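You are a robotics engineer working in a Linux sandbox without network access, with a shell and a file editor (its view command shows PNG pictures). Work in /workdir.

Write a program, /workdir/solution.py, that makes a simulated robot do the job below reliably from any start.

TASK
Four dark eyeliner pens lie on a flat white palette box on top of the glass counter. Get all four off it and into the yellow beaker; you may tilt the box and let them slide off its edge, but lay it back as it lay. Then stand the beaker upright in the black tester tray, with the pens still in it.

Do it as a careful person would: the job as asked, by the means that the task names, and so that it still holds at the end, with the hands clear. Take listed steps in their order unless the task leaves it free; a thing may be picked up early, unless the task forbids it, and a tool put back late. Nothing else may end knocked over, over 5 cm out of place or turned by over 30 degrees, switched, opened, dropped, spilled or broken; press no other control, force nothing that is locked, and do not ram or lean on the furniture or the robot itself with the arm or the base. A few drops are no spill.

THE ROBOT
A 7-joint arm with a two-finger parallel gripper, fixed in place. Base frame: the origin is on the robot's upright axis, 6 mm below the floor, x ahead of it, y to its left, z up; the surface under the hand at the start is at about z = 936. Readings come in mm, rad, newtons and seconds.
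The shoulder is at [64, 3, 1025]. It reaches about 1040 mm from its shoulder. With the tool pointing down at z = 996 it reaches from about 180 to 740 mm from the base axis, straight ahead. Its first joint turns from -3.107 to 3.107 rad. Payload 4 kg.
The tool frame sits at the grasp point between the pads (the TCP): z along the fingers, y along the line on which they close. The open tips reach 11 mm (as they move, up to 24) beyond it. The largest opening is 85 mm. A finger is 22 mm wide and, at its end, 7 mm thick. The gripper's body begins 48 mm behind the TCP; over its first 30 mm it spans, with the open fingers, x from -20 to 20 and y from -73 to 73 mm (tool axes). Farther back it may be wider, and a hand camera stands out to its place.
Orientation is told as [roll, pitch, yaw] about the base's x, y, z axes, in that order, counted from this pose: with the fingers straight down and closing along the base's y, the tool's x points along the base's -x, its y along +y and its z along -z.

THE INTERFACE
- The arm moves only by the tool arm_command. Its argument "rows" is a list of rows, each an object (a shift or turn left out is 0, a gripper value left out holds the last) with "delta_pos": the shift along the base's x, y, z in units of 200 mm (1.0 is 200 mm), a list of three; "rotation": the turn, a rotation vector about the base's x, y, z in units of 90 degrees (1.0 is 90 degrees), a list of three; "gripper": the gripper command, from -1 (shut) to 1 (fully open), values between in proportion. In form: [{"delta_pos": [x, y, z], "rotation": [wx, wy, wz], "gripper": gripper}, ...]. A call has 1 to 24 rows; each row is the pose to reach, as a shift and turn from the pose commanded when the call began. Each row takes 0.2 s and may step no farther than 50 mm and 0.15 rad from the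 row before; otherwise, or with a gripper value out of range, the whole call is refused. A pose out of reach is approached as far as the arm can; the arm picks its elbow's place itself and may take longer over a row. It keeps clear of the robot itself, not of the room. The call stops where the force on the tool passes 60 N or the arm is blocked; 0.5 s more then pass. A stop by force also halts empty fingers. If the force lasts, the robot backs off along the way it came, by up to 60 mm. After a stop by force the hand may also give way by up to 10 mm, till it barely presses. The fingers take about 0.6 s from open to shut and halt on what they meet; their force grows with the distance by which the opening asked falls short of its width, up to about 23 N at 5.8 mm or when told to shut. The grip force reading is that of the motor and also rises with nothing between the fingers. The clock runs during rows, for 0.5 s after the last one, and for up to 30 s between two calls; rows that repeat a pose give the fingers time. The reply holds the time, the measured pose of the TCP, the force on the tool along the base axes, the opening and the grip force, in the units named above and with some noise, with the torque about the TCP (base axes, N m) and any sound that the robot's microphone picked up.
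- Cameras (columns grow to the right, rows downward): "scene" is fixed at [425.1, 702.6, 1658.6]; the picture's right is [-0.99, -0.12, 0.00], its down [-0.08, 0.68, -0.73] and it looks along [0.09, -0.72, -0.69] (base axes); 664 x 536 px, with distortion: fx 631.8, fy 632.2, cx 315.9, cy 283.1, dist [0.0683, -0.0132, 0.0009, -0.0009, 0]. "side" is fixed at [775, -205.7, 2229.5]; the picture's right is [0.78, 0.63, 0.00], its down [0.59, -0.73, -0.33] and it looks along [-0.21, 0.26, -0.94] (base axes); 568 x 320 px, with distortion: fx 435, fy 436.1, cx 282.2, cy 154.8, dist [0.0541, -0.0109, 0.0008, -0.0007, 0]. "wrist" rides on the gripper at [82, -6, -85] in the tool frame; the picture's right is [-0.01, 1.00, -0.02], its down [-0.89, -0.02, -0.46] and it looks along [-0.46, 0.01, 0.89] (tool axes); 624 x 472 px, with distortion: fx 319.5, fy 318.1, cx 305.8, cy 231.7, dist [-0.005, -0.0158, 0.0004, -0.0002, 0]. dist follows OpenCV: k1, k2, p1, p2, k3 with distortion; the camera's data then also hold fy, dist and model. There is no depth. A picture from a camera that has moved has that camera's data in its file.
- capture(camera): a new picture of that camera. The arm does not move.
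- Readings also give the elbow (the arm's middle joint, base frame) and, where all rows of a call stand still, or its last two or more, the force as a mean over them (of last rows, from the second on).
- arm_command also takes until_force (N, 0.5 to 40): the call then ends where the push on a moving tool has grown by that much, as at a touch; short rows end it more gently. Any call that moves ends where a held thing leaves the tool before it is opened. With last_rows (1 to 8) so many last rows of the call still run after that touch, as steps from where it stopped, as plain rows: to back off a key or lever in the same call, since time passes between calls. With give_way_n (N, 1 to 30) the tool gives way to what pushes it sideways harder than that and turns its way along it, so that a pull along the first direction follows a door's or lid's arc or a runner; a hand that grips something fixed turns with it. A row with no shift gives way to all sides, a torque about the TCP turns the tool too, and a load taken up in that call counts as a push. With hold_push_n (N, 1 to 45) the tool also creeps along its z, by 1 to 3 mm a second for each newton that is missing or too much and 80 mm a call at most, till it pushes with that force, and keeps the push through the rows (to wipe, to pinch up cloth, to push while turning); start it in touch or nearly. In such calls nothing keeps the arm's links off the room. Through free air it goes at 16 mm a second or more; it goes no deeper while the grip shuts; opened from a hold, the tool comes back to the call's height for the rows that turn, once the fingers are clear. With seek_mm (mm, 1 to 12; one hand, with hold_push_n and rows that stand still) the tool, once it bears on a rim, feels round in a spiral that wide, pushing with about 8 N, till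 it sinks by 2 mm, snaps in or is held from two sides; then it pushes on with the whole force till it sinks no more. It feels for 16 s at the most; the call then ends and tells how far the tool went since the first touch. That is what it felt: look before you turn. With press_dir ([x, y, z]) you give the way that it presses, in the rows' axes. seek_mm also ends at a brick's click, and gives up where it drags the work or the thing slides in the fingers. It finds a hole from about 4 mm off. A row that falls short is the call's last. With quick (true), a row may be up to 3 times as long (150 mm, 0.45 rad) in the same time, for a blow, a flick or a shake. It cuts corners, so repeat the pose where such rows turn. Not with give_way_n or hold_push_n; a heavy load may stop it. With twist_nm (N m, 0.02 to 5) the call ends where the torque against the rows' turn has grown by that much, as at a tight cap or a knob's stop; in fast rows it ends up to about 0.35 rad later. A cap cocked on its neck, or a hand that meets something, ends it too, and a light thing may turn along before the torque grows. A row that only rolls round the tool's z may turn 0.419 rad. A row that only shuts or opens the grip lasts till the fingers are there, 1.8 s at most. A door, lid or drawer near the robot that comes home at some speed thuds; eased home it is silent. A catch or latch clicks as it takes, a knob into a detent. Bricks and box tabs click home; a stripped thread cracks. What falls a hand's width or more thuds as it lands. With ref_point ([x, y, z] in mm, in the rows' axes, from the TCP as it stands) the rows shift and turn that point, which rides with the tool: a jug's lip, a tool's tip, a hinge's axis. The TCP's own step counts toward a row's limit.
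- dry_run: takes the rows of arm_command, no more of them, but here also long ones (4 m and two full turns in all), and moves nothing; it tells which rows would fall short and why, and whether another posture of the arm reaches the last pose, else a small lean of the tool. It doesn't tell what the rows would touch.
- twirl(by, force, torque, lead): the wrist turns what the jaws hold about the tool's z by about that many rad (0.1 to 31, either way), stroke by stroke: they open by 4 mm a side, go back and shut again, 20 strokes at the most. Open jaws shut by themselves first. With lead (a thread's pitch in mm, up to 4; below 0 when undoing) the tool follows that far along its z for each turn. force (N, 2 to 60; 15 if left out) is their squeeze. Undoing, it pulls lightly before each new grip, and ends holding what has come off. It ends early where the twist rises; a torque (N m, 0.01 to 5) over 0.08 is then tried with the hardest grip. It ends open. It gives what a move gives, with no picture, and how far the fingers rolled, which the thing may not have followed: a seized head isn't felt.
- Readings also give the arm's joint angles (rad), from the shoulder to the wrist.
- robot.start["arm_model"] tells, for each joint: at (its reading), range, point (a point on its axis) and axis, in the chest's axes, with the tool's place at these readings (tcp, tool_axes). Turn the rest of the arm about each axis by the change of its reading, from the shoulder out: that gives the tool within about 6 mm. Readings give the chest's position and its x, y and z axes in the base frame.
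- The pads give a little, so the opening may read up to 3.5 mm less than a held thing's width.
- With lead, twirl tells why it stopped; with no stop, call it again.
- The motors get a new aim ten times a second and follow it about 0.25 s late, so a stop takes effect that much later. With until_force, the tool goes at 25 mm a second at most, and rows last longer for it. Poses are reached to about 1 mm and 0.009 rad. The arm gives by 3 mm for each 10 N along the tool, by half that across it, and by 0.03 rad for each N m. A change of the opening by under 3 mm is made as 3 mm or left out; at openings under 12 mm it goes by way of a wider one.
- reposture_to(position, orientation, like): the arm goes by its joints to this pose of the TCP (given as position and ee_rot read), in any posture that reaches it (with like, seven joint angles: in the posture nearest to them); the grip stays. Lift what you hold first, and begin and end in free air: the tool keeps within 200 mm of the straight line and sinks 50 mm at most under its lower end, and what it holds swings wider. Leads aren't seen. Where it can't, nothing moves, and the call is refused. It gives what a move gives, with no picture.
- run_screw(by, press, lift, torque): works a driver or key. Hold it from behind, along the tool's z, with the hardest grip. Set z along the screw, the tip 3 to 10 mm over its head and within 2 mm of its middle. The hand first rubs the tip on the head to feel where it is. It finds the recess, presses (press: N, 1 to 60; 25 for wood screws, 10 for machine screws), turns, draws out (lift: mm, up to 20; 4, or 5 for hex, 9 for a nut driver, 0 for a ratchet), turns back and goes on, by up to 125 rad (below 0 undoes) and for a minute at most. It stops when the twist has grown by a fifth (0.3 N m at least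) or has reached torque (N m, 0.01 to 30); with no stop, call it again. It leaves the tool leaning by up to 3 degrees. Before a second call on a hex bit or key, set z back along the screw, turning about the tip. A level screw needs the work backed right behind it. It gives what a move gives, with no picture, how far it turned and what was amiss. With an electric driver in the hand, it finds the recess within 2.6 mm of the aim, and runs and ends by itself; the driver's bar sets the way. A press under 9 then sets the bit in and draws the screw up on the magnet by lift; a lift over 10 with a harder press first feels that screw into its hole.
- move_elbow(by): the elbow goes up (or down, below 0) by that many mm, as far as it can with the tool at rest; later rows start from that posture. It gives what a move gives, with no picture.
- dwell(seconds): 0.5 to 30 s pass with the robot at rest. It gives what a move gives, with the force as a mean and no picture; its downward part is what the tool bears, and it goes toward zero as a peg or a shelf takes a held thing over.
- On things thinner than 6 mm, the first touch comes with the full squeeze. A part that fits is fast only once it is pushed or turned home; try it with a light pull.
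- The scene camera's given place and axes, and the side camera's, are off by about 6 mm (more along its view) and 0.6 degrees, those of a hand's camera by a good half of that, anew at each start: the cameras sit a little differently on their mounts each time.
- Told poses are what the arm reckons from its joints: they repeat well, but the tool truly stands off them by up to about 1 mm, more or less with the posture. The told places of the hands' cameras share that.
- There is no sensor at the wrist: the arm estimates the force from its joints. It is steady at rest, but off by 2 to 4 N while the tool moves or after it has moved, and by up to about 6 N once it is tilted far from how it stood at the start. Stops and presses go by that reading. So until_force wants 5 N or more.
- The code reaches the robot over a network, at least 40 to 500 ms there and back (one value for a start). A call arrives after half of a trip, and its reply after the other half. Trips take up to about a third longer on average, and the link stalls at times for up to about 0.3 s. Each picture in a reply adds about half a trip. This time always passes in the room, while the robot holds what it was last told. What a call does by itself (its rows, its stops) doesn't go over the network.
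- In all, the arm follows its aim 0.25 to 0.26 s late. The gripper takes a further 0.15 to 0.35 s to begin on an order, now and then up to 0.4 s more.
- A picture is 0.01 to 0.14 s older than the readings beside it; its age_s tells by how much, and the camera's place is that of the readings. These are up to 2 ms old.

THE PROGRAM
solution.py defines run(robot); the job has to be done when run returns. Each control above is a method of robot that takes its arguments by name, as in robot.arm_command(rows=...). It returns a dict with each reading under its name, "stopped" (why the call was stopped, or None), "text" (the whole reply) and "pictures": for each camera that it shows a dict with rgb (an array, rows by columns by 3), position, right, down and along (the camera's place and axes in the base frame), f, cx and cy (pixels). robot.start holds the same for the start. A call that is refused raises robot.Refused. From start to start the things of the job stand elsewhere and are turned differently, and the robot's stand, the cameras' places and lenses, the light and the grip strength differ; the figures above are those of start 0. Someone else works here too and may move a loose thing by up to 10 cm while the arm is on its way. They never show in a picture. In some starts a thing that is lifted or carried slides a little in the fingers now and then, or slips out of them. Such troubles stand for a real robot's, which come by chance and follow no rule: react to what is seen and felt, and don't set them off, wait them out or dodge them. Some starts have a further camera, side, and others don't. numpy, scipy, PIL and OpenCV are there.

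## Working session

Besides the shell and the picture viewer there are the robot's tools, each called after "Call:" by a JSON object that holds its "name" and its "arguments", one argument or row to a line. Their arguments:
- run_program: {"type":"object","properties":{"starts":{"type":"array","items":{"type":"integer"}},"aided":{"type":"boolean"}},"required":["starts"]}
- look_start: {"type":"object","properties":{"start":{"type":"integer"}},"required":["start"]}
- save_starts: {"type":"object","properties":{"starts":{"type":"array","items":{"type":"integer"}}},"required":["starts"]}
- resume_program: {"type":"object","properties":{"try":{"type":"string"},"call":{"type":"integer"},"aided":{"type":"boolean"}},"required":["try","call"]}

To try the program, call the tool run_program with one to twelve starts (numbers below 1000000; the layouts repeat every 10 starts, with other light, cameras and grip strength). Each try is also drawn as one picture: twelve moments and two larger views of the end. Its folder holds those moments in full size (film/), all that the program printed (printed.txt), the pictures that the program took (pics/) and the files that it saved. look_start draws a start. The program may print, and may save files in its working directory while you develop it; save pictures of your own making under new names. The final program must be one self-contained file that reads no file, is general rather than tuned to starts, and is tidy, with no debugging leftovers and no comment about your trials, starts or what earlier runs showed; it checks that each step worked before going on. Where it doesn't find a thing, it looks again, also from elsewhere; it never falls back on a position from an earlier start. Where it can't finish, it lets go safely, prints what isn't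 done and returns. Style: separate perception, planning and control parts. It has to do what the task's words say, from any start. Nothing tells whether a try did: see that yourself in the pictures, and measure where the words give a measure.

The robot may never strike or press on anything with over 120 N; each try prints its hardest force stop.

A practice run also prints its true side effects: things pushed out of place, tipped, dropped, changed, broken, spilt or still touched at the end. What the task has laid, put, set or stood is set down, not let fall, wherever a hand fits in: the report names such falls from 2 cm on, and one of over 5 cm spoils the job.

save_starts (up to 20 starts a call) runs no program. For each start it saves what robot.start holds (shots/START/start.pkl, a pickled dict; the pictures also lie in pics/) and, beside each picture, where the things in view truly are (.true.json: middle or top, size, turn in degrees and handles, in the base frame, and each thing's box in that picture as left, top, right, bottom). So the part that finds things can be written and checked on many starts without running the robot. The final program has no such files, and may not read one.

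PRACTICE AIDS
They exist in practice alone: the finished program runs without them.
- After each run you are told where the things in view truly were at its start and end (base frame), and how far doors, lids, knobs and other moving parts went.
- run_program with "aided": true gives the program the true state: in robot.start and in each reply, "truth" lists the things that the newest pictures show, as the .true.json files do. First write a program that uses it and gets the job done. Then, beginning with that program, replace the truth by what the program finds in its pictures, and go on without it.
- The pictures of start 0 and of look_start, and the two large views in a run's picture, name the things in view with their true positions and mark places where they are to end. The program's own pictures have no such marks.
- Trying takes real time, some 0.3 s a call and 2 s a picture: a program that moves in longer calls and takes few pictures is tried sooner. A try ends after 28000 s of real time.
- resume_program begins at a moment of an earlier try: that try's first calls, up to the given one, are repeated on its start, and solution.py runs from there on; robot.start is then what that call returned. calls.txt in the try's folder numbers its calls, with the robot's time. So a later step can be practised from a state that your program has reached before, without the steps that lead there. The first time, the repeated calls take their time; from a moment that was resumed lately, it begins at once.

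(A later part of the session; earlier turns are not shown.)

```bash
cd /workdir && cat dev/p2_beaker.py dev/p3_pens.py dev/p4_tray.py; cat dev/summ.py dev/ed.py
```

```text
# ======================================================================================
# Perception: the beaker
# ======================================================================================

LEAST_COVER_OF_A_PEN = 20
USUAL_COVER_OF_A_PEN = 65


def yellow_patches(view, pixel_size):
    """Masks of the solid yellow patches, at several levels of saturation."""
    def disc(diameter):
        size = max(3, int(diameter / pixel_size) | 1)
        return cv2.getStructuringElement(cv2.MORPH_ELLIPSE, (size, size))

    for threshold in (0.32, 0.42, 0.52):
        mask = (view.yellowness > threshold).astype(np.uint8)
        mask = cv2.morphologyEx(mask, cv2.MORPH_CLOSE, disc(3))
        mask = cv2.morphologyEx(mask, cv2.MORPH_OPEN, disc(7))
        for contour in cv2.findContours(mask, cv2.RETR_EXTERNAL, cv2.CHAIN_APPROX_NONE)[0]:
            if cv2.contourArea(contour) * pixel_size ** 2 > 1200:
                yield cv2.fillConvexPoly(np.zeros_like(mask), cv2.convexHull(contour), 1) > 0


def spot_beakers(view, model):
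    """Yellow patches shaped like an upright beaker, as (likeness, beaker), the best first."""
    z = model.foot[2] + model.height / 2

    def place_of(mask):
        return view.onto_plane([np.argwhere(mask).mean(axis=0)[::-1]], z)[0]

    found = []
    for patch in yellow_patches(view, max(view.position[2] - z, 150) / view.focal[0]):
        seen_at = place_of(patch)
        beaker, likeness = replace(model, foot=at_height(seen_at, model.foot[2])), 0.0
        for _ in range(4):
            shape = view.silhouette(beaker.outline()) & (view.clear > 0)
            if not shape.any():
                break
            likeness = (shape & patch).sum() / (shape | patch).sum()
            beaker = replace(beaker, foot=beaker.foot + at_height(seen_at - place_of(shape), 0))
        if likeness > 0.62 and 250 < np.hypot(*beaker.foot[:2]) < 1000:
            found.append((likeness, beaker))
    return sorted(found, key=lambda item: -item[0])


def guess_beaker(views, model):
    """The rough place of the beaker on which the views agree best."""
    found = [item for view in views for item in spot_beakers(view, model)]
    groups = [[(likeness, other) for likeness, other in found
               if flat_distance(other.foot, beaker.foot) < 70] for _, beaker in found]
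    if not groups:
        return None
    best = max(groups, key=lambda group: sum(likeness ** 4 for likeness, _ in group))
    return replace(model, foot=np.mean([beaker.foot for _, beaker in best], axis=0))


def outline_rays(view, beaker):
    """Lines of sight that graze the beaker: the outer edge of the yellow near its outline."""
    hull = cv2.convexHull(view.project(beaker.outline()).astype(np.float32))[:, 0]
    closed = np.vstack([hull, hull[:1]])
    run = np.r_[0, np.cumsum(np.linalg.norm(np.diff(closed, axis=0), axis=1))]
    stations = np.linspace(0, run[-1], 140, endpoint=False)
    points = np.column_stack([np.interp(stations, run, closed[:, k]) for k in (0, 1)])
    outward = unit(np.roll(points, -1, axis=0) - np.roll(points, 1, axis=0))[:, ::-1] * [1, -1]
    outward *= np.sign(((points - points.mean(axis=0)) * outward).sum(axis=1))[:, None]
    span = 12 / view.pixel_size(beaker.foot + UP * beaker.height / 2)
    offsets = np.arange(-span - 4, span + 4, 0.5)
    lines = (points[:, None] + offsets[:, None] * outward[:, None]).astype(np.float32)

    def along(image):
        return cv2.remap(image.astype(np.float32), lines, None, cv2.INTER_LINEAR)

    yellow, clear = along(view.yellowness > 0.3), along(view.clear)
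    chroma = along(view.rgb[..., :2].min(axis=2)) - along(view.rgb[..., 2])
    pixels = []
    for line, inside, seen, colour in zip(lines, yellow, clear, chroma):
        edge = int(np.argmax(np.cumsum(inside - 0.5)))
        if 8 <= edge < len(offsets) - 8 and seen[edge - 6:edge + 7].min() > 0.99:
            fall = np.maximum(-np.diff(colour[edge - 6:edge + 7]), 0) ** 2 + 1e-6
            pixels.append(np.average(line[edge - 6:edge + 6] + line[edge - 5:edge + 7], 0, fall) / 2)
    return view.rays(pixels) if pixels else np.zeros((0, 3))


def grazing_gaps(origin, rays, beaker):
    """By how much rays miss the beaker's outline; negative where they cut into it."""
    shares = np.linspace(0, 1, 24)
    slopes = (rays[:, :2] / np.minimum(rays[:, 2:], -0.02))[:, None]
    drops = (beaker.foot[2] + shares * beaker.height - origin[2])[:, None]
    off_axis = origin[:2] + slopes * drops - beaker.foot[:2]
    radii = beaker.radius * (beaker.TAPER + (1 - beaker.TAPER) * shares)
    slant = (unit(off_axis) * slopes).sum(axis=2)
    return ((np.linalg.norm(off_axis, axis=2) - radii) / np.sqrt(1 + slant ** 2)).min(axis=1)


def fit_beaker(views, guess, with_size=False):
    """Fit an upright beaker to the yellow outlines; None where they don't bear it out."""
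    first = np.r_[guess.foot, guess.height, guess.radius]
    free = 5 if with_size else 2
    doubt = np.array([200, 200, 30, 30, 10])[:free]

    def build(values):
        values = np.r_[values, first[free:]]
        return Beaker(values[:3], values[3], values[4])

    def gaps(values, rays):
        return np.concatenate([grazing_gaps(view.position, some, build(values))
                               for view, some in zip(views, rays)])

    values = first[:free]
    for tolerance in (6.0, 2.0, 0.7):
        rays = [outline_rays(view, build(values)) for view in views]
        values = least_squares(lambda v: np.r_[gaps(v, rays), (v - first[:free]) / doubt], values,
                               loss="cauchy", f_scale=tolerance, max_nfev=30).x
    agreeing = np.abs(gaps(values, rays)) < 2.0
    if agreeing.sum() < 35 * len(views) or agreeing.mean() < 0.55:
        return None
    return build(values)


def find_beaker(view, known):
    """The beaker in one view, where it was last seen or else wherever it now stands."""
    found = fit_beaker([view], known)
    if found is not None:
        return found
    fits = (fit_beaker([view], guess) for _, guess in spot_beakers(view, known))
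    return next((fit for fit in fits if fit is not None), None)


def rim_offset(view, beaker):
    """How far from its expected place a close view from above shows the rim; inf if not at all."""
    shifts = lattice(np.arange(-30, 31, 2), np.arange(-30, 31, 2), [-4, 0, 4])
    ring = level(np.linspace(0, 2 * np.pi, 60, endpoint=False))[:, None] * (beaker.radius + np.array([[-3], [3]]))
    yellow, _ = view.sample((view.yellowness > 0.3).astype(np.float32),
                            at_height(beaker.foot, beaker.rim_z) + shifts[:, None, None] + ring)
    scores = (yellow[..., 0] - yellow[..., 1]).mean(axis=1)
    if scores.max() < 0.3:
        return np.inf
    return float(np.hypot(*shifts[scores > 0.95 * scores.max()].mean(axis=0)[:2]))


def covered_spots(view, beaker):
    """Where a view from above shows pens in the beaker's mouth: offsets from its middle, 2 mm apart."""
    rgb = cv2.GaussianBlur(view.rgb.astype(np.float32), (0, 0), 1.5)
    ticks = np.arange(-44, 45, 2)
    offsets = lattice(ticks, ticks, [0])
    offsets = offsets[np.linalg.norm(offsets, axis=1) < beaker.radius - 3]
    blueness, _ = view.sample(rgb[..., 2] / (rgb[..., 1] + 3), at_height(beaker.foot, beaker.rim_z) + offsets)
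    return offsets[blueness > np.percentile(blueness, 25) + 0.25]


# ======================================================================================
# Perception: the pens
# ======================================================================================

PEN_SCORE = 0.42
CLEAR_PEN_SCORE = 0.6


def contrast(step):
    return step / (np.abs(step) + 0.2)


def pen_cues(view, ends, on_black=False):
    """How well rods (rows of two ends) show a pen's flanks, ring and ends, and how blotchy they are."""
    first, span = ends[:, 0], ends[:, 1] - ends[:, 0]
    length = np.linalg.norm(span, axis=1)[:, None, None]
    along = unit(span)
    across = unit(np.cross(along, first - view.position))
    facing = np.cross(along, across)
    radius = 0.92 * Pen.SLENDERNESS * length
    margin = max(1.2, 1.3 * view.pixel_size(ends.mean(axis=(0, 1))))

    def probe(ahead, aside, out=0.0):
        ahead, aside, out = np.broadcast_arrays(ahead, aside, out)
        points = first[:, None, None] + sum(amount[..., None] * axis[:, None, None] for amount, axis
                                            in ((ahead, along), (aside, across), (out, facing)))
        return view.shades(points)

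    shares = np.r_[np.linspace(0.06, 0.35, 7), np.linspace(0.47, 0.95, 11)][:, None]
    width = radius * np.interp(shares, [0.05, 0.3], [0.86, 1.0])
    shade, seen = probe(shares * length, width * [-1, -1, -0.45, 0, 0.45, 1, 1]
                        + margin * np.array([-1, 0.8, 0, 0, 0, -0.8, 1]))
    seen = seen.all(axis=2)
    if on_black:
        steps = shade[..., [2, 4]] - np.minimum(shade[..., [0, 6]], shade[..., [1, 5]])
    else:
        steps = shade[..., [0, 6]] - shade[..., [1, 5]]
    count = np.maximum(seen.sum(axis=1), 14)
    both = (contrast(steps) * seen[..., None]).sum(axis=1) / count[:, None]
    flanks = (both.mean(axis=1) + both.min(axis=1)) / 2
    jumps = np.abs(np.diff(shade[..., 2:5], axis=1)).mean(axis=2) * (seen[:, 1:] & seen[:, :-1])
    blotches = np.clip(jumps - 0.06, 0, 0.3).sum(axis=1) / count

    shade, seen = probe(Pen.RING_AT * length + (margin + 2) * np.array([[-1], [0], [1]]),
                        radius * [-0.55, 0, 0.55], radius * [0.83, 1, 0.83])
    ring = 1.25 * contrast(0.4 * (shade[:, 1] - shade[:, [0, 2]].max(axis=1))).mean(axis=1) * seen[:, 1, 1]

    cosines = (unit(ends - view.position) * along[:, None]).sum(axis=2).repeat(2, axis=1)[..., None]
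    bulge = 0.5 * radius * np.abs(cosines) / np.sqrt(1.01 - cosines ** 2)
    shade, seen = probe(length * [[0], [0], [1], [1]] + bulge * [[-1], [-1], [1], [1]]
                        + (margin + 0.3) * np.array([[-1], [1], [1], [-1]]), radius * [-0.4, 0, 0.4])
    steps = (shade[:, 0::2] - shade[:, 1::2]) * (-1 if on_black else 1)
    tips = (contrast(steps) * seen[:, 0::2]).mean(axis=(1, 2))
    return flanks, ring, tips, blotches


def pen_scores(view, ends, on_black=False):
    flanks, ring, tips, blotches = pen_cues(view, ends, on_black)
    return 0.35 * flanks + 0.2 * ring + 0.3 * np.minimum(flanks, ring) + 0.15 * tips - 2 * blotches


def ring_spots(view, centre, half_size):
    """The places of short bright dashes across dark stretches, on a level plane."""
    shade, seen = view.from_above(centre, half_size, 1.0)
    x, y = np.meshgrid(np.arange(-22, 23), np.arange(-22, 23))
    responses = []
    for heading in np.arange(0, 180, 10) * DEG:
        ahead = np.abs(x * np.cos(heading) + y * np.sin(heading))
        aside = np.abs(y * np.cos(heading) - x * np.sin(heading))
        dash = (np.clip(1.2 - ahead, 0, 1) * (aside < 4))[17:-17, 17:-17]
        smooth = cv2.filter2D(shade, -1, (dash / dash.sum()).astype(np.float32))
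        stretch = (aside < 0.55) & (ahead > 4) & (ahead < 22)
        responses.append(smooth - cv2.dilate(smooth, stretch.astype(np.uint8)))
    best = np.max(responses, axis=0) * seen
    rows, columns = np.nonzero((best > 0.05) & (best == cv2.dilate(best, np.ones((9, 9), np.uint8))))
    strongest = np.argsort(-best[rows, columns])[:110]
    rows, columns = rows[strongest], columns[strongest]
    return centre + np.column_stack([columns - len(best) // 2, rows - len(best) // 2, 0 * rows])


def grounds_at(tray, point):
    """Whether a pen there may lie on black: within the tray, unless glare lightens its floor."""
    return (False, True) if tray is not None and tray.outside(point) < 0 else (False,)


def settle_pen(view, pen, on_black):
    """Shift, turn and stretch a level pen till it fits one view best."""
    def build(rows):
        half = level(heading_of(pen.direction) + rows[:, 2]) * (pen.length + rows[:, 3:]) / 2
        centre = pen.centre + rows[:, :1] * pen.direction + rows[:, 1:2] * np.cross(UP, pen.direction)
        return np.stack([centre - half, centre + half], axis=1)

    def rate(rows):
        return pen_scores(view, build(rows), on_black) - 2 * (rows[:, 3] / pen.length) ** 2

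    best, _ = climb(rate, np.zeros(4), [1, 1, 1.5 * DEG, 0], rounds=4)
    stretches = best + np.outer(np.linspace(-0.14, 0.14, 29) * pen.length, [0.5 - Pen.RING_AT, 0, 0, 1])
    best, score = climb(rate, stretches[np.argmax(rate(stretches))], [0.6, 0.5, 0.5 * DEG, 1], rounds=4)
    return Pen(build(best[None])[0], score)


def distinct(pens):
    """Of pens that are the same one, keep the clearest; the clearest of all comes first."""
    kept = []
    for pen in sorted(pens, key=lambda pen: -pen.score):
        if not any(other.is_same(pen) for other in kept):
            kept.append(pen)
    return kept


def pens_through(view, ring, on_black):
    """The likeliest pens with their ring near a place."""
    def build(rows):
        along = level(rows[:, 0])
        places = ring + rows[:, 1:2] * np.cross(UP, along) + rows[:, 2:] * along
        return places[:, None] + along[:, None] * Pen.USUAL_LENGTH * (np.array([[0], [1]]) - Pen.RING_AT)

    headings = np.arange(0, 180, 3) * DEG
    flanks, _, _, blotches = pen_cues(
        view, build(lattice(np.r_[headings, headings + np.pi], [-3, -1.5, 0, 1.5, 3], [0])), on_black)
    fit = (flanks - blotches).reshape(2, len(headings), -1).max(axis=(0, 2))
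    peaks = (fit > max(0.25, 0.7 * fit.max())) & (fit >= np.roll(fit, 1)) & (fit >= np.roll(fit, -1))
    for way in np.r_[headings[peaks], headings[peaks] + np.pi]:
        rods = build(lattice(way + np.arange(-3, 4, 1.5) * DEG, np.arange(-4, 5), np.arange(-4, 5)))
        scores = pen_scores(view, rods, on_black)
        if scores.max() > 0.6 * PEN_SCORE:
            yield settle_pen(view, Pen(rods[np.argmax(scores)]), on_black)


def find_pens(view, z, tray=None, near=None):
    """The pens that a view shows lying at about height z, or just those near a place."""
    centre = view.onto_plane([view.middle], z)[0] if near is None else at_height(near, z)
    half_size = min(330, 0.55 * view.shape[1] * view.pixel_size(centre)) if near is None else 45
    return distinct([pen for ring in ring_spots(view, centre + 5 * UP, half_size) - 5 * UP
                     for on_black in grounds_at(tray, ring)
                     for pen in pens_through(view, ring, on_black) if pen.score > PEN_SCORE])


def nearest_pen(pens, pen):
    """Of some pens, the one that may be a given one seen from elsewhere."""
    near = [other for other in pens if flat_distance(other.centre, pen.centre) < 26]
    return min(near, key=lambda other: flat_distance(other.centre, pen.centre), default=None)


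def shows_whole(view, pen):
    flanks = np.outer([-2, 2], pen.radius * np.cross(UP, pen.direction))
    return bool(view.sees(np.linspace(*pen.ends, 9)[:, None] + flanks).all())


def locate_pen(view, other, pen, surface_z, tray):
    """A pen seen in one view, with its ends at the heights where the other view shows them."""
    sights = (pen.ends - view.position) / (pen.ends[:, 2:] - view.position[2])

    def build(rows):
        levels = rows[:, :1] + rows[:, 1:] * [-1, 1]
        return pen.ends + sights * (levels - pen.ends[:, 2])[..., None]

    def rate(rows):
        scores = [pen_scores(other, build(rows), on_black) for on_black in grounds_at(tray, pen.centre)]
        return np.max(scores, axis=0) - 0.004 * np.abs(rows[:, 1])

    trials = lattice(surface_z + np.arange(-20, 50, 1.5), np.arange(-16, 17, 2))
    best, score = climb(rate, trials[np.argmax(rate(trials))], [1, 1], rounds=3)
    if score < 0.8 * PEN_SCORE or best[0] < surface_z - 8:
        return None
    return Pen(build(best[None])[0], pen.score)


def find_held_pen(view, pen, pivot):
    """The pen between the pads, in tool axes: it may have slid, and swung about `pivot`."""
    def build(rows):
        turns = Rotation.from_rotvec(rows[:, 1:] * [0, 1, 0]).as_matrix()
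        slid = pen.ends - pivot + rows[:, :1, None] * pen.direction
        return pivot + slid @ turns.transpose(0, 2, 1)

    def rate(rows):
        cues = [pen_cues(view, view.tool.to_base(build(rows) + [0, aside, 0])) for aside in (-1, 0, 1)]
        fit = np.max([0.5 * flanks + 0.25 * ring + 0.5 * tips - blotches
                      for flanks, ring, tips, blotches in cues], axis=0)
        return fit - 0.001 * np.abs(rows[:, 0]) - 0.05 * np.abs(rows[:, 1])

    trials = lattice(np.arange(-45, 19, 1.0), np.arange(-45, 16, 1.5) * DEG)
    best, score = climb(rate, trials[np.argmax(rate(trials))], [0.7, DEG], rounds=3)
    ends = build(best[None])[0]
    return Pen(ends, score) if score > 0.55 and np.abs(ends - pen.ends).max() > 5 else pen


# ======================================================================================
# Perception: the tray and other things
# ======================================================================================

TRAY_SCORE = 0.58
TRAY_HALF_SIZE = 71.0


def tray_scores(view, rows):
    """How well rectangles (rows of x, y, z, heading, two half sizes) show a black, plain rim."""
    normals = level(rows[:, 3:4] + np.arange(4) * np.pi / 2)
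    halves = rows[:, [4, 5, 4, 5]]
    middles = rows[:, None, :3] + normals * halves[..., None]
    spans = np.roll(normals, 1, axis=1) * (np.roll(halves, 1, axis=1) - 16)[..., None]
    edges = middles[:, :, None] + spans[:, :, None] * np.linspace(-1, 1, 16)[:, None]
    margin = max(1.5, 1.5 * view.pixel_size(rows[0, :3]))
    points = edges[:, :, :, None] + normals[:, :, None, None] * np.array([[margin], [-margin], [-9], [-14]])
    shade, seen = view.shades(points)
    seen = seen.all(axis=3)
    black = np.clip((view.usual_shade - 0.5 - shade[..., 1:].mean(axis=3)) / 0.4, 0, 1)
    sides = (contrast(shade[..., 0] - shade[..., 1]) * black * seen).sum(axis=2)
    sides /= np.maximum(seen.sum(axis=2), 10)
    return (sides.mean(axis=1) + sides.min(axis=1)) / 2


def dark_squares(view, z):
    """Places and headings where a view shows four edges round a dark square of a tray's size."""
    step = 3.0
    centre = view.onto_plane([view.middle], z)[0]
    shade, seen = view.from_above(centre, min(600, 0.6 * view.shape[1] * view.pixel_size(centre)), step)
    black = np.clip((view.usual_shade - 0.5 - shade) / 0.4, 0, 1) * seen
    middle, reach = len(shade) // 2, round(TRAY_HALF_SIZE / step)
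    found = []
    for degrees in range(0, 90, 3):
        turn = cv2.getRotationMatrix2D((middle, middle), degrees, 1)
        turned, dark = (cv2.warpAffine(image, turn, shade.shape) for image in (shade, black))
        sides = []
        for quarter in range(4):
            image = np.rot90(turned, quarter)
            edge = contrast(np.roll(image, 2, axis=0) - image) * np.rot90(dark, quarter)
            edge = cv2.dilate(cv2.blur(edge, (int(1.5 * reach), 1)), np.ones((7, 1), np.uint8))
            sides.append(np.rot90(np.roll(edge, reach - 1, axis=0), -quarter))
        score = (np.mean(sides, axis=0) + np.min(sides, axis=0)) * cv2.blur(dark, (2 * reach, 2 * reach))
        _, best, _, spot = cv2.minMaxLoc(cv2.blur(score, (3, 3)))
        offset = (np.array(spot) - middle) * step @ level(np.array([degrees, degrees + 90]) * DEG)
        found.append((best, centre + offset, degrees * DEG))
    found.sort(key=lambda item: -item[0])
    return [(place, heading) for _, place, heading in found[:6]]


def settle_tray(view, place, heading):
    """Move each side of a square to the nearby edge, then polish the whole."""
    row = np.r_[place, heading, TRAY_HALF_SIZE, TRAY_HALF_SIZE]
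    for side in (0, 1, 2, 3):
        outward = np.r_[level(heading + side * np.pi / 2), 0, 1 - side % 2, side % 2] / 2
        trials = row + np.outer(np.arange(-13, 13.5, 1.0), outward)
        row = trials[np.argmax(tray_scores(view, trials))]
    row, score = climb(lambda rows: tray_scores(view, rows), row, [1, 1, 0, 1.5 * DEG, 1, 1], rounds=5)
    return Tray(row[:3], row[3], row[4:], score)


def find_tray(view, z):
    """The tray in one view, with its rim taken to lie at height z."""
    trays = [settle_tray(view, place, heading) for place, heading in dark_squares(view, z)
             if 250 < np.hypot(*place[:2]) < 900]
    return max((tray for tray in trays if tray.score > TRAY_SCORE), key=lambda tray: tray.score, default=None)


def has_moved(before, after):
    """Whether the cameras that showed the tray clearly both times now show it elsewhere."""
    shifts = [flat_distance(before[camera].rim, after[camera].rim) for camera in before
              if camera in after and before[camera].score > TRAY_SCORE + 0.08]
    return min(shifts, default=0) > 15


def find_clutter(views, beaker):
    """Points within tall, vividly coloured things: those that look so from every side."""
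    points = beaker.foot + lattice(np.arange(-520, 200, 10), np.arange(-450, 450, 10), np.arange(30, 170, 10))
    points = points[flat_distance(points, beaker.foot) > 100].reshape(-1, 14, 3)
    seen_by, vivid_in = 0, 0
    for view in views:
        rgb = view.rgb.astype(np.float32)
        vivid = (rgb.min(axis=2) + 10 < 0.62 * rgb.max(axis=2)).astype(np.uint8)
        values, seen = view.sample(cv2.morphologyEx(vivid, cv2.MORPH_OPEN, np.ones((5, 5))), points)
        seen_by, vivid_in = seen_by + seen, vivid_in + seen * values
    return cKDTree(points[(vivid_in >= 3) & (vivid_in >= 0.75 * seen_by)])


import sys,re
for d in sys.argv[1:]:
    L=open(d+'/log.txt').read().split('\n'); out=[]
    for i,l in enumerate(L):
        if l.startswith(' = fit_beaker') and not out and 'None' not in l: out.append(re.sub(' +',' ',l.split('Beaker')[1]))
        if l.startswith(' = feel'): out.append(l.split()[2][0]+l.strip(' ]').split()[-1].strip('['))
        if l.startswith(' = plan_for') and L[i-1].startswith(' = place_pen'):
            g=l.split('Grasp')[1].split(']w')[1][:-2].split(' ',1)[1]; out.append('|'+('' if g=='o30 e0 i14 p30' else g))
        if l.startswith((' = push',' = put_back')): out.append(l.split()[1]); continue
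        if l.startswith(' = covered'): out.append('c'+l.split()[-1])
        if l.startswith(' = rim_off'): out.append('rim%.1f'%float(l.split()[-1]))
        if l.startswith('!!') and 'Done' not in l: out.append('{'+[x for x in L[:i] if x[0]=='#'][-1].split()[0]+l[11:45]+'}')
        if 'heard' in l or 'out of reach' in l: out.append('<'+l.split()[0]+l[l.rfind('{'):][:24]+'>')
        if 'None' in l and 'find_tray' not in l: out.append('<'+l[3:]+'>')
    print(d.split('start')[1],' '.join(out))
def edit(p,*pairs):
    p='/workdir/dev/'+p; s=open(p).read()
    for a,b in pairs:
        if isinstance(a,tuple):
            i=s.index(a[0]); j=s.index(a[1],i) if a[1] else len(s); s=s[:i]+b+s[j:]
        else:
            assert a in s,(p,a); s=s.replace(a,b)
    open(p,'w').write(s)
```

Call:
{"name": "run_program", "arguments": {
  "starts": [109,105,110,111,112,113,116,117]
}}

```text
start 109: the program ran to its end; ended at 257 s after 131 calls; force stops 0; side effects: none; picture: runs/009_start109/film.png
truly, at the start (base frame, mm): eyeliner middle [463.0, 142.0, 949.0], turned -137.0 degrees; staff beaker middle [815.0, 227.0, 969.0], turned 65.0 degrees; eyeliner middle [491.0, 168.0, 948.0], turned -137.0 degrees; eyeliner middle [519.0, 195.0, 948.0], turned -137.0 degrees; eyeliner middle [547.0, 221.0, 947.0], turned -137.0 degrees; tester tray top [682.0, 67.0, 928.0], turned -104.0 degrees; eyeshadow palette box middle [501.0, 186.0, 933.0], turned -137.0 degrees; eyeshadow palette box middle [597.0, 127.0, 895.0], turned -137.0 degrees; black tester tray middle [682.0, 67.0, 938.0], turned -104.0 degrees
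truly, at the end (base frame, mm): eyeliner middle [683.0, 70.0, 987.0], turned 104.0 degrees; staff beaker middle [683.0, 66.0, 972.0], turned 54.0 degrees; eyeliner middle [699.0, 54.0, 989.0], turned 103.0 degrees; eyeliner middle [666.0, 70.0, 988.0], turned 163.0 degrees; eyeliner middle [697.0, 72.0, 989.0], turned 119.0 degrees; black tester tray middle [682.0, 67.0, 938.0], turned -104.0 degrees; emery board middle [777.0, -6.0, 925.0], turned -123.0 degrees; emery board middle [773.0, -31.0, 927.0], turned -109.0 degrees; eyeshadow palette box middle [597.0, 127.0, 895.0], turned -137.0 degrees; emery board middle [791.0, -22.0, 925.0], turned -126.0 degrees; emery board middle [805.0, -23.0, 929.0], turned -136.0 degrees; emery board middle [794.0, -38.0, 927.0], turned -111.0 degrees; emery board middle [807.0, -37.0, 925.0], turned -129.0 degrees; emery board middle [811.0, -51.0, 932.0], turned -106.0 degrees; eyeshadow palette box middle [501.0, 186.0, 933.0], turned -137.0 degrees; emery board middle [824.0, -35.0, 929.0], turned -139.0 degrees
truly, parts that move: price gun trigger turns from 0 (shut) to 16 (open) degrees: -0 at the start, -0 to -0 on the way, -0 at the end; brush drawer slides from 0 (shut) to 304 (open) mm: 0 at the start, 0 to 0 on the way, 0 at the end
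Setback: the pen is not between the fingers.
Done: the pens are in the beaker, and the beaker stands in the tray.

start 105: the program ran to its end; ended at 283 s after 133 calls; force stops 0; side effects: none; picture: runs/009_start105/film.png
truly, at the start (base frame, mm): eyeliner middle [420.0, 134.0, 954.0], turned -141.0 degrees; staff beaker middle [730.0, 174.0, 979.0], turned 82.0 degrees; eyeliner middle [448.0, 157.0, 953.0], turned -141.0 degrees; eyeliner middle [477.0, 180.0, 953.0], turned -141.0 degrees; eyeliner middle [509.0, 206.0, 952.0], turned -141.0 degrees; tester tray top [606.0, 35.0, 934.0], turned -126.0 degrees; eyeshadow palette box middle [458.0, 174.0, 939.0], turned -141.0 degrees; eyeshadow palette box middle [552.0, 105.0, 901.0], turned -141.0 degrees; black tester tray middle [606.0, 35.0, 943.0], turned -126.0 degrees; emery board middle [687.0, -36.0, 931.0], turned 47.0 degrees
truly, at the end (base frame, mm): eyeliner middle [604.0, 51.0, 990.0], turned 105.0 degrees; staff beaker middle [606.0, 36.0, 983.0], turned 74.0 degrees; eyeliner middle [623.0, 23.0, 991.0], turned 108.0 degrees; eyeliner middle [616.0, 51.0, 990.0], turned -162.0 degrees; eyeliner middle [614.0, 38.0, 988.0], turned 152.0 degrees; tester tray top [606.0, 35.0, 934.0], turned -126.0 degrees; black tester tray middle [606.0, 35.0, 943.0], turned -126.0 degrees; emery board middle [687.0, -36.0, 931.0], turned 47.0 degrees; eyeshadow palette box middle [552.0, 105.0, 901.0], turned -141.0 degrees; eyeshadow palette box middle [458.0, 174.0, 939.0], turned -141.0 degrees; emery board middle [717.0, -46.0, 931.0], turned -125.0 degrees; emery board middle [715.0, -66.0, 933.0], turned -113.0 degrees; emery board middle [735.0, -75.0, 933.0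], turned -116.0 degrees; emery board middle [747.0, -61.0, 935.0], turned -141.0 degrees; emery board middle [748.0, -75.0, 931.0], turned -133.0 degrees; emery board middle [751.0, -89.0, 938.0], turned -110.0 degrees
truly, parts that move: price gun trigger turns from 0 (shut) to 16 (open) degrees: -0 at the start, -0 to -0 on the way, -0 at the end; brush drawer slides from 0 (shut) to 304 (open) mm: 0 at the start, 0 to 0 on the way, 0 at the end
Setback: the arm stopped in row 4: the held thing left the tool.
Done: the pens are in the beaker, and the beaker stands in the tray.

start 110: the program ran to its end; ended at 241 s after 119 calls; force stops 0; side effects: none; picture: runs/009_start110/film.png
truly, at the start (base frame, mm): eyeliner middle [424.0, 133.0, 959.0], turned -142.0 degrees; staff beaker middle [714.0, 255.0, 983.0], turned -30.0 degrees; eyeliner middle [451.0, 154.0, 959.0], turned -142.0 degrees; eyeliner middle [477.0, 175.0, 958.0], turned -142.0 degrees; eyeliner middle [504.0, 196.0, 958.0], turned -142.0 degrees; tester tray top [609.0, 19.0, 940.0], turned -128.0 degrees; eyeshadow palette box middle [465.0, 164.0, 945.0], turned -142.0 degrees; price gun trigger middle [522.0, 349.0, 955.0], turned to -0.0 degrees (shut 0.0, open 16.0); price gun middle [518.0, 391.0, 994.0], turned -84.0 degrees; eyeshadow palette box middle [563.0, 88.0, 907.0], turned -142.0 degrees; black tester tray middle [609.0, 19.0, 950.0], turned -128.0 degrees
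truly, at the end (base frame, mm): eyeliner middle [613.0, 9.0, 1002.0], turned 117.0 degrees; staff beaker middle [608.0, 21.0, 986.0], turned -47.0 degrees; eyeliner middle [612.0, 28.0, 996.0], turned 115.0 degrees; eyeliner middle [622.0, 18.0, 999.0], turned 113.0 degrees; eyeliner middle [613.0, 42.0, 1000.0], turned -29.0 degrees; tester tray top [609.0, 19.0, 940.0], turned -128.0 degrees; black tester tray middle [609.0, 19.0, 950.0], turned -128.0 degrees; eyeshadow palette box middle [563.0, 88.0, 907.0], turned -142.0 degrees; emery board middle [718.0, -51.0, 938.0], turned -135.0 degrees; eyeshadow palette box middle [465.0, 164.0, 945.0], turned -142.0 degrees; emery board middle [725.0, -84.0, 940.0], turned -114.0 degrees; emery board middle [748.0, -62.0, 938.0], turned -138.0 degrees; emery board middle [744.0, -93.0, 940.0], turned -116.0 degrees; emery board middle [757.0, -80.0, 942.0], turned -141.0 degrees; emery board middle [758.0, -94.0, 938.0], turned -134.0 degrees; emery board middle [760.0, -108.0, 944.0], turned -111.0 degrees
truly, parts that move: price gun trigger turns from 0 (shut) to 16 (open) degrees: -0 at the start, -0 to -0 on the way, -0 at the end; brush drawer slides from 0 (shut) to 304 (open) mm: 0 at the start, 0 to 0 on the way, 0 at the end
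Done: the pens are in the beaker, and the beaker stands in the tray.

start 111: the program ran to its end; ended at 253 s after 132 calls; force stops 0; side effects: none; picture: runs/009_start111/film.png
truly, at the start (base frame, mm): eyeliner middle [450.0, 137.0, 949.0], turned -139.0 degrees; staff beaker middle [700.0, 325.0, 973.0], turned 165.0 degrees; eyeliner middle [477.0, 160.0, 948.0], turned -139.0 degrees; eyeliner middle [504.0, 184.0, 948.0], turned -139.0 degrees; eyeliner middle [531.0, 207.0, 947.0], turned -139.0 degrees; tester tray top [651.0, 27.0, 929.0], turned -133.0 degrees; eyeshadow palette box middle [490.0, 172.0, 934.0], turned -139.0 degrees; price gun middle [543.0, 494.0, 983.0], turned -54.0 degrees
truly, at the end (base frame, mm): eyeliner middle [654.0, 46.0, 990.0], turned 111.0 degrees; staff beaker middle [651.0, 28.0, 976.0], turned 144.0 degrees; eyeliner middle [663.0, 9.0, 990.0], turned 110.0 degrees; eyeliner middle [665.0, 39.0, 991.0], turned 115.0 degrees; eyeliner middle [661.0, 25.0, 988.0], turned 113.0 degrees; black tester tray middle [651.0, 27.0, 939.0], turned -133.0 degrees; eyeshadow palette box middle [588.0, 104.0, 895.0], turned -139.0 degrees; emery board middle [760.0, -38.0, 926.0], turned -126.0 degrees; emery board middle [755.0, -64.0, 928.0], turned -112.0 degrees; eyeshadow palette box middle [491.0, 173.0, 934.0], turned -140.0 degrees; emery board middle [774.0, -55.0, 926.0], turned -129.0 degrees; emery board middle [776.0, -71.0, 928.0], turned -114.0 degrees; emery board middle [788.0, -56.0, 930.0], turned -139.0 degrees; emery board middle [789.0, -70.0, 926.0], turned -132.0 degrees; emery board middle [793.0, -86.0, 932.0], turned -109.0 degrees; emery board middle [793.0,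 -84.0, 928.0], turned -117.0 degrees
truly, parts that move: price gun trigger turns from 0 (shut) to 16 (open) degrees: -0 at the start, -0 to -0 on the way, -0 at the end; brush drawer slides from 0 (shut) to 304 (open) mm: 0 at the start, 0 to 0 on the way, 0 at the end
Setback: the pen is not between the fingers.
Done: the pens are in the beaker, and the beaker stands in the tray.

start 112: the program ran to its end; ended at 237 s after 120 calls; force stops 0; side effects: none; picture: runs/009_start112/film.png
truly, at the start (base frame, mm): eyeliner middle [394.0, 262.0, 947.0], turned -128.0 degrees; staff beaker middle [662.0, 408.0, 970.0], turned -71.0 degrees; eyeliner middle [417.0, 290.0, 946.0], turned -128.0 degrees; eyeliner middle [439.0, 319.0, 946.0], turned -128.0 degrees; eyeliner middle [461.0, 347.0, 945.0], turned -128.0 degrees; tester tray top [591.0, 207.0, 927.0], turned -117.0 degrees; eyeshadow palette box middle [423.0, 308.0, 932.0], turned -128.0 degrees; black tester tray middle [591.0, 207.0, 936.0], turned -117.0 degrees; eyeshadow palette box middle [531.0, 261.0, 894.0], turned -128.0 degrees; emery board middle [716.0, 150.0, 924.0], turned -117.0 degrees; emery board middle [728.0, 128.0, 927.0], turned -101.0 degrees; emery board middle [745.0, 141.0, 924.0], turned -118.0 degrees; emery board middle [749.0, 125.0, 927.0], turned -103.0 degrees; nail sticker sheet middle [716.0, 23.0, 924.0], its own corners [[703.0, 57.0, 923.0], [679.0, 23.0, 923.0], [728.0, -11.0, 923.0], [752.0, 23.0, 923.0]], 100% lying open; emery board middle [759.0, 142.0, 929.0], turned -128.0 degrees; price gun trigger middle [422.0, 524.0, 942.0], turned to -0.0 degrees (shut 0.0, open 16.0)
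truly, at the end (base frame, mm): eyeliner middle [597.0, 225.0, 983.0], turned 114.0 degrees; staff beaker middle [593.0, 208.0, 974.0], turned -84.0 degrees; eyeliner middle [612.0, 198.0, 984.0], turned 120.0 degrees; eyeliner middle [601.0, 213.0, 982.0], turned 129.0 degrees; eyeliner middle [601.0, 190.0, 983.0], turned -99.0 degrees; tester tray top [591.0, 207.0, 927.0], turned -117.0 degrees; black tester tray middle [591.0, 207.0, 936.0], turned -117.0 degrees; eyeshadow palette box middle [531.0, 261.0, 894.0], turned -128.0 degrees; emery board middle [716.0, 150.0, 924.0], turned -117.0 degrees; eyeshadow palette box middle [423.0, 308.0, 932.0], turned -128.0 degrees; emery board middle [728.0, 128.0, 927.0], turned -101.0 degrees; emery board middle [745.0, 141.0, 924.0], turned -118.0 degrees; emery board middle [749.0, 125.0, 927.0], turned -103.0 degrees; emery board middle [759.0, 142.0, 929.0], turned -128.0 degrees; emery board middle [762.0, 128.0, 924.0], turned -120.0 degrees; emery board middle [769.0, 114.0, 931.0], turned -98.0 degrees
truly, parts that move: price gun trigger turns from 0 (shut) to 16 (open) degrees: -0 at the start, -0 to -0 on the way, -0 at the end; brush drawer slides from 0 (shut) to 304 (open) mm: 0 at the start, 0 to 0 on the way, 0 at the end
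Done: the pens are in the beaker, and the beaker stands in the tray.

start 113: the program ran to its end; ended at 266 s after 120 calls; force stops 0; side effects: none; picture: runs/009_start113/film.png
truly, at the start (base frame, mm): eyeliner middle [367.0, 155.0, 958.0], turned -133.0 degrees; staff beaker middle [681.0, 279.0, 980.0], turned 12.0 degrees; eyeliner middle [394.0, 183.0, 958.0], turned -133.0 degrees; eyeliner middle [420.0, 212.0, 957.0], turned -133.0 degrees; eyeliner middle [446.0, 240.0, 956.0], turned -133.0 degrees; tester tray top [574.0, 83.0, 937.0], turned -115.0 degrees; eyeshadow palette box middle [402.0, 201.0, 942.0], turned -133.0 degrees; price gun middle [383.0, 480.0, 991.0], turned -57.0 degrees; price gun trigger middle [406.0, 445.0, 952.0], turned to -0.0 degrees (shut 0.0, open 16.0); brush drawer middle [221.0, 441.0, 802.0], slid to 0.0 (shut 0.0, open 304.0); eyeshadow palette box middle [503.0, 149.0, 904.0], turned -133.0 degrees; separated polish bottle middle [243.0, 663.0, 974.0], turned -43.0 degrees
truly, at the end (base frame, mm): eyeliner middle [575.0, 104.0, 998.0], turned 92.0 degrees; staff beaker middle [574.0, 82.0, 984.0], turned -1.0 degrees; eyeliner middle [581.0, 76.0, 999.0], turned 99.0 degrees; eyeliner middle [577.0, 89.0, 995.0], turned 100.0 degrees; eyeliner middle [591.0, 85.0, 998.0], turned 92.0 degrees; black tester tray middle [574.0, 83.0, 947.0], turned -115.0 degrees; eyeshadow palette box middle [503.0, 149.0, 904.0], turned -133.0 degrees; emery board middle [690.0, 27.0, 934.0], turned -120.0 degrees; emery board middle [688.0, 3.0, 936.0], turned -105.0 degrees; emery board middle [706.0, 13.0, 934.0], turned -122.0 degrees; emery board middle [709.0, -3.0, 936.0], turned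 -108.0 degrees; emery board middle [719.0, 13.0, 938.0], turned -133.0 degrees; eyeshadow palette box middle [402.0, 201.0, 942.0], turned -133.0 degrees; emery board middle [722.0, -1.0, 934.0], turned -125.0 degrees; emery board middle [726.0, -14.0, 941.0], turned -102.0 degrees; emery board middle [737.0, 2.0, 938.0], turned -135.0 degrees
truly, parts that move: price gun trigger turns from 0 (shut) to 16 (open) degrees: -0 at the start, -0 to -0 on the way, -0 at the end; brush drawer slides from 0 (shut) to 304 (open) mm: 0 at the start, 0 to 0 on the way, 0 at the end
Done: the pens are in the beaker, and the beaker stands in the tray.

start 116: the program ran to its end; ended at 238 s after 121 calls; force stops 0; side effects: none; picture: runs/009_start116/film.png
truly, at the start (base frame, mm): eyeliner middle [375.0, 187.0, 953.0], turned -132.0 degrees; staff beaker middle [632.0, 305.0, 976.0], turned 37.0 degrees; eyeliner middle [401.0, 216.0, 953.0], turned -132.0 degrees; eyeliner middle [426.0, 245.0, 952.0], turned -132.0 degrees; eyeliner middle [452.0, 274.0, 952.0], turned -132.0 degrees; tester tray top [582.0, 158.0, 932.0], turned -127.0 degrees; eyeshadow palette box middle [409.0, 234.0, 937.0], turned -132.0 degrees; black tester tray middle [582.0, 158.0, 942.0], turned -127.0 degrees; eyeshadow palette box middle [510.0, 185.0, 899.0], turned -132.0 degrees; nail sticker sheet middle [680.0, -62.0, 928.0], its own corners [[670.0, -27.0, 928.0], [644.0, -60.0, 928.0], [691.0, -97.0, 928.0], [717.0, -64.0, 928.0]], 100% lying open; emery board middle [675.0, 58.0, 929.0], turned -107.0 degrees; emery board middle [698.0, 44.0, 931.0], turned -104.0 degrees
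truly, at the end (base frame, mm): eyeliner middle [595.0, 147.0, 994.0], turned 122.0 degrees; staff beaker middle [576.0, 157.0, 980.0], turned 27.0 degrees; eyeliner middle [583.0, 177.0, 994.0], turned 115.0 degrees; eyeliner middle [590.0, 165.0, 993.0], turned 120.0 degrees; eyeliner middle [577.0, 148.0, 990.0], turned -75.0 degrees; tester tray top [582.0, 158.0, 932.0], turned -127.0 degrees; black tester tray middle [582.0, 158.0, 942.0], turned -127.0 degrees; eyeshadow palette box middle [510.0, 185.0, 899.0], turned -132.0 degrees; eyeshadow palette box middle [414.0, 238.0, 937.0], turned -130.0 degrees; emery board middle [675.0, 58.0, 929.0], turned -107.0 degrees; emery board middle [702.0, 82.0, 929.0], turned -107.0 degrees; emery board middle [698.0, 44.0, 931.0], turned -104.0 degrees; emery board middle [729.0, 54.0, 934.0], turned -131.0 degrees; emery board middle [719.0, 39.0, 931.0], turned -106.0 degrees; emery board middle [732.0, 40.0, 929.0], turned -124.0 degrees; emery board middle [737.0, 27.0, 936.0], turned -101.0 degrees
truly, parts that move: price gun trigger turns from 0 (shut) to 16 (open) degrees: -0 at the start, -0 to -0 on the way, -0 at the end; brush drawer slides from 0 (shut) to 304 (open) mm: 0 at the start, 0 to 0 on the way, 0 at the end
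Done: the pens are in the beaker, and the beaker stands in the tray.

start 117: the program ran to its end; ended at 254 s after 134 calls; force stops 0; side effects: none; picture: runs/009_start117/film.png
truly, at the start (base frame, mm): eyeliner middle [397.0, 126.0, 958.0], turned -137.0 degrees; staff beaker middle [659.0, 226.0, 978.0], turned 28.0 degrees; eyeliner middle [422.0, 149.0, 957.0], turned -137.0 degrees; eyeliner middle [448.0, 172.0, 957.0], turned -137.0 degrees; eyeliner middle [473.0, 196.0, 956.0], turned -137.0 degrees; tester tray top [586.0, 41.0, 938.0], turned -133.0 degrees; price gun middle [444.0, 431.0, 992.0], turned -54.0 degrees; price gun trigger middle [469.0, 396.0, 953.0], turned to -0.0 degrees (shut 0.0, open 16.0); eyeshadow palette box middle [435.0, 161.0, 943.0], turned -137.0 degrees; separated polish bottle middle [319.0, 626.0, 972.0], turned -47.0 degrees; brush drawer middle [280.0, 406.0, 803.0], slid to 0.0 (shut 0.0, open 304.0); separated polish bottle middle [289.0, 660.0, 972.0], turned -47.0 degrees
truly, at the end (base frame, mm): eyeliner middle [600.0, 57.0, 998.0], turned 83.0 degrees; staff beaker middle [588.0, 40.0, 982.0], turned 8.0 degrees; eyeliner middle [590.0, 28.0, 999.0], turned 102.0 degrees; eyeliner middle [602.0, 24.0, 998.0], turned 104.0 degrees; eyeliner middle [594.0, 44.0, 994.0], turned 105.0 degrees; tester tray top [586.0, 41.0, 938.0], turned -133.0 degrees; black tester tray middle [586.0, 41.0, 948.0], turned -133.0 degrees; eyeshadow palette box middle [537.0, 93.0, 906.0], turned -137.0 degrees; eyeshadow palette box middle [435.0, 161.0, 943.0], turned -137.0 degrees; emery board middle [714.0, -43.0, 935.0], turned -124.0 degrees; emery board middle [710.0, -68.0, 938.0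], turned -110.0 degrees; emery board middle [729.0, -59.0, 935.0], turned -127.0 degrees; emery board middle [731.0, -75.0, 938.0], turned -112.0 degrees; emery board middle [743.0, -60.0, 940.0], turned -137.0 degrees; emery board middle [744.0, -74.0, 935.0], turned -130.0 degrees; emery board middle [748.0, -88.0, 943.0], turned -107.0 degrees
truly, parts that move: price gun trigger turns from 0 (shut) to 16 (open) degrees: -0 at the start, -0 to -0 on the way, -0 at the end; brush drawer slides from 0 (shut) to 304 (open) mm: 0 at the start, 0 to 0 on the way, 0 at the end
Setback: the arm stopped in row 4: the held thing left the tool.
Done: the pens are in the beaker, and the beaker stands in the tray.
```

```bash
cd /workdir && python3 dev/summ.py runs/009*
```

```text
105 [729.8 173.9 926.3]h101.1r39.6 | T8.6 F-0.7 c82 | T7.7 {#42 the arm stopped in row 4: the hel} put_back c83 | T7.2 F-0.8 c149 | T8.8 F-0.5 c198 | T7.5 F0.3 c225 F1.9 rim2.5 T11.7 c226
109 [815. 224.9 926.8]h88.1r35.4 | T4.9 F-0.1 c87 | T4.6 {#39 the pen is not between the finger} put_back c85 | T4.3 F0.4 c143 | T5.2 F-1. c165 | T3.6 T5.6 c242 F0.2 rim0.0 T10.2 c260
110 [712.2 255.6 938.4]h90.9r39.7 | T7.2 F0.4 c66 | T7.4 F0.1 c145 | T5.5 F-1.4 c172 |o30 e1 i14 p30 T4.8 F0.6 c187 F0.6 rim0.7 T8.6 c232
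111 [698.5 324.5 926.1]h94.7r40.0 | T6.9 F-0. c107 | T6.7 {#39 the pen is not between the finger} put_back c110 | T7.9 F0. c160 | T5.6 F0.1 c253 | T7.4 F0.1 c323 F0.5 rim1.4 T8. c358
112 [661.3 409. 918.8]h96.7r40.5 | T7.2 F-0.2 c73 | T7.3 F0.2 c140 | T8.4 F-0.5 c210 |o30 e1 i14 p30 T7.6 F-0.2 c285 F1.5 rim0.7 T10.5 <#115{'out of reach, approach> c297
113 [681.1 279.2 930.1]h97.8r39.0 | T6.8 F0.8 c96 | T6.9 F0.4 c164 | T8.1 F0.7 c192 | T6.3 F0.4 c233 F1.3 rim1.1 T10.4 c245
116 [632.8 306.3 925.6]h100.1r40.8 | T4.3 F0.4 c69 | T4.6 F-0.2 c171 | T3.5 F0.7 c208 |o30 e1 i14 p30 F1.1 F-0. c257 F0.7 rim1.1 T11. <#116{'out of reach, approach> c291
117 [658.9 226.5 931.8]h90.2r38.0 | T6.5 F0.2 c106 | T5.5 F-0.1 c170 | T6.1 {#62 the arm stopped in row 4: the hel} put_back c172 | T6.2 F0.2 c220 | T6.2 F-0.5 c296 F-0.2 rim1.4 T10.9 c309
```

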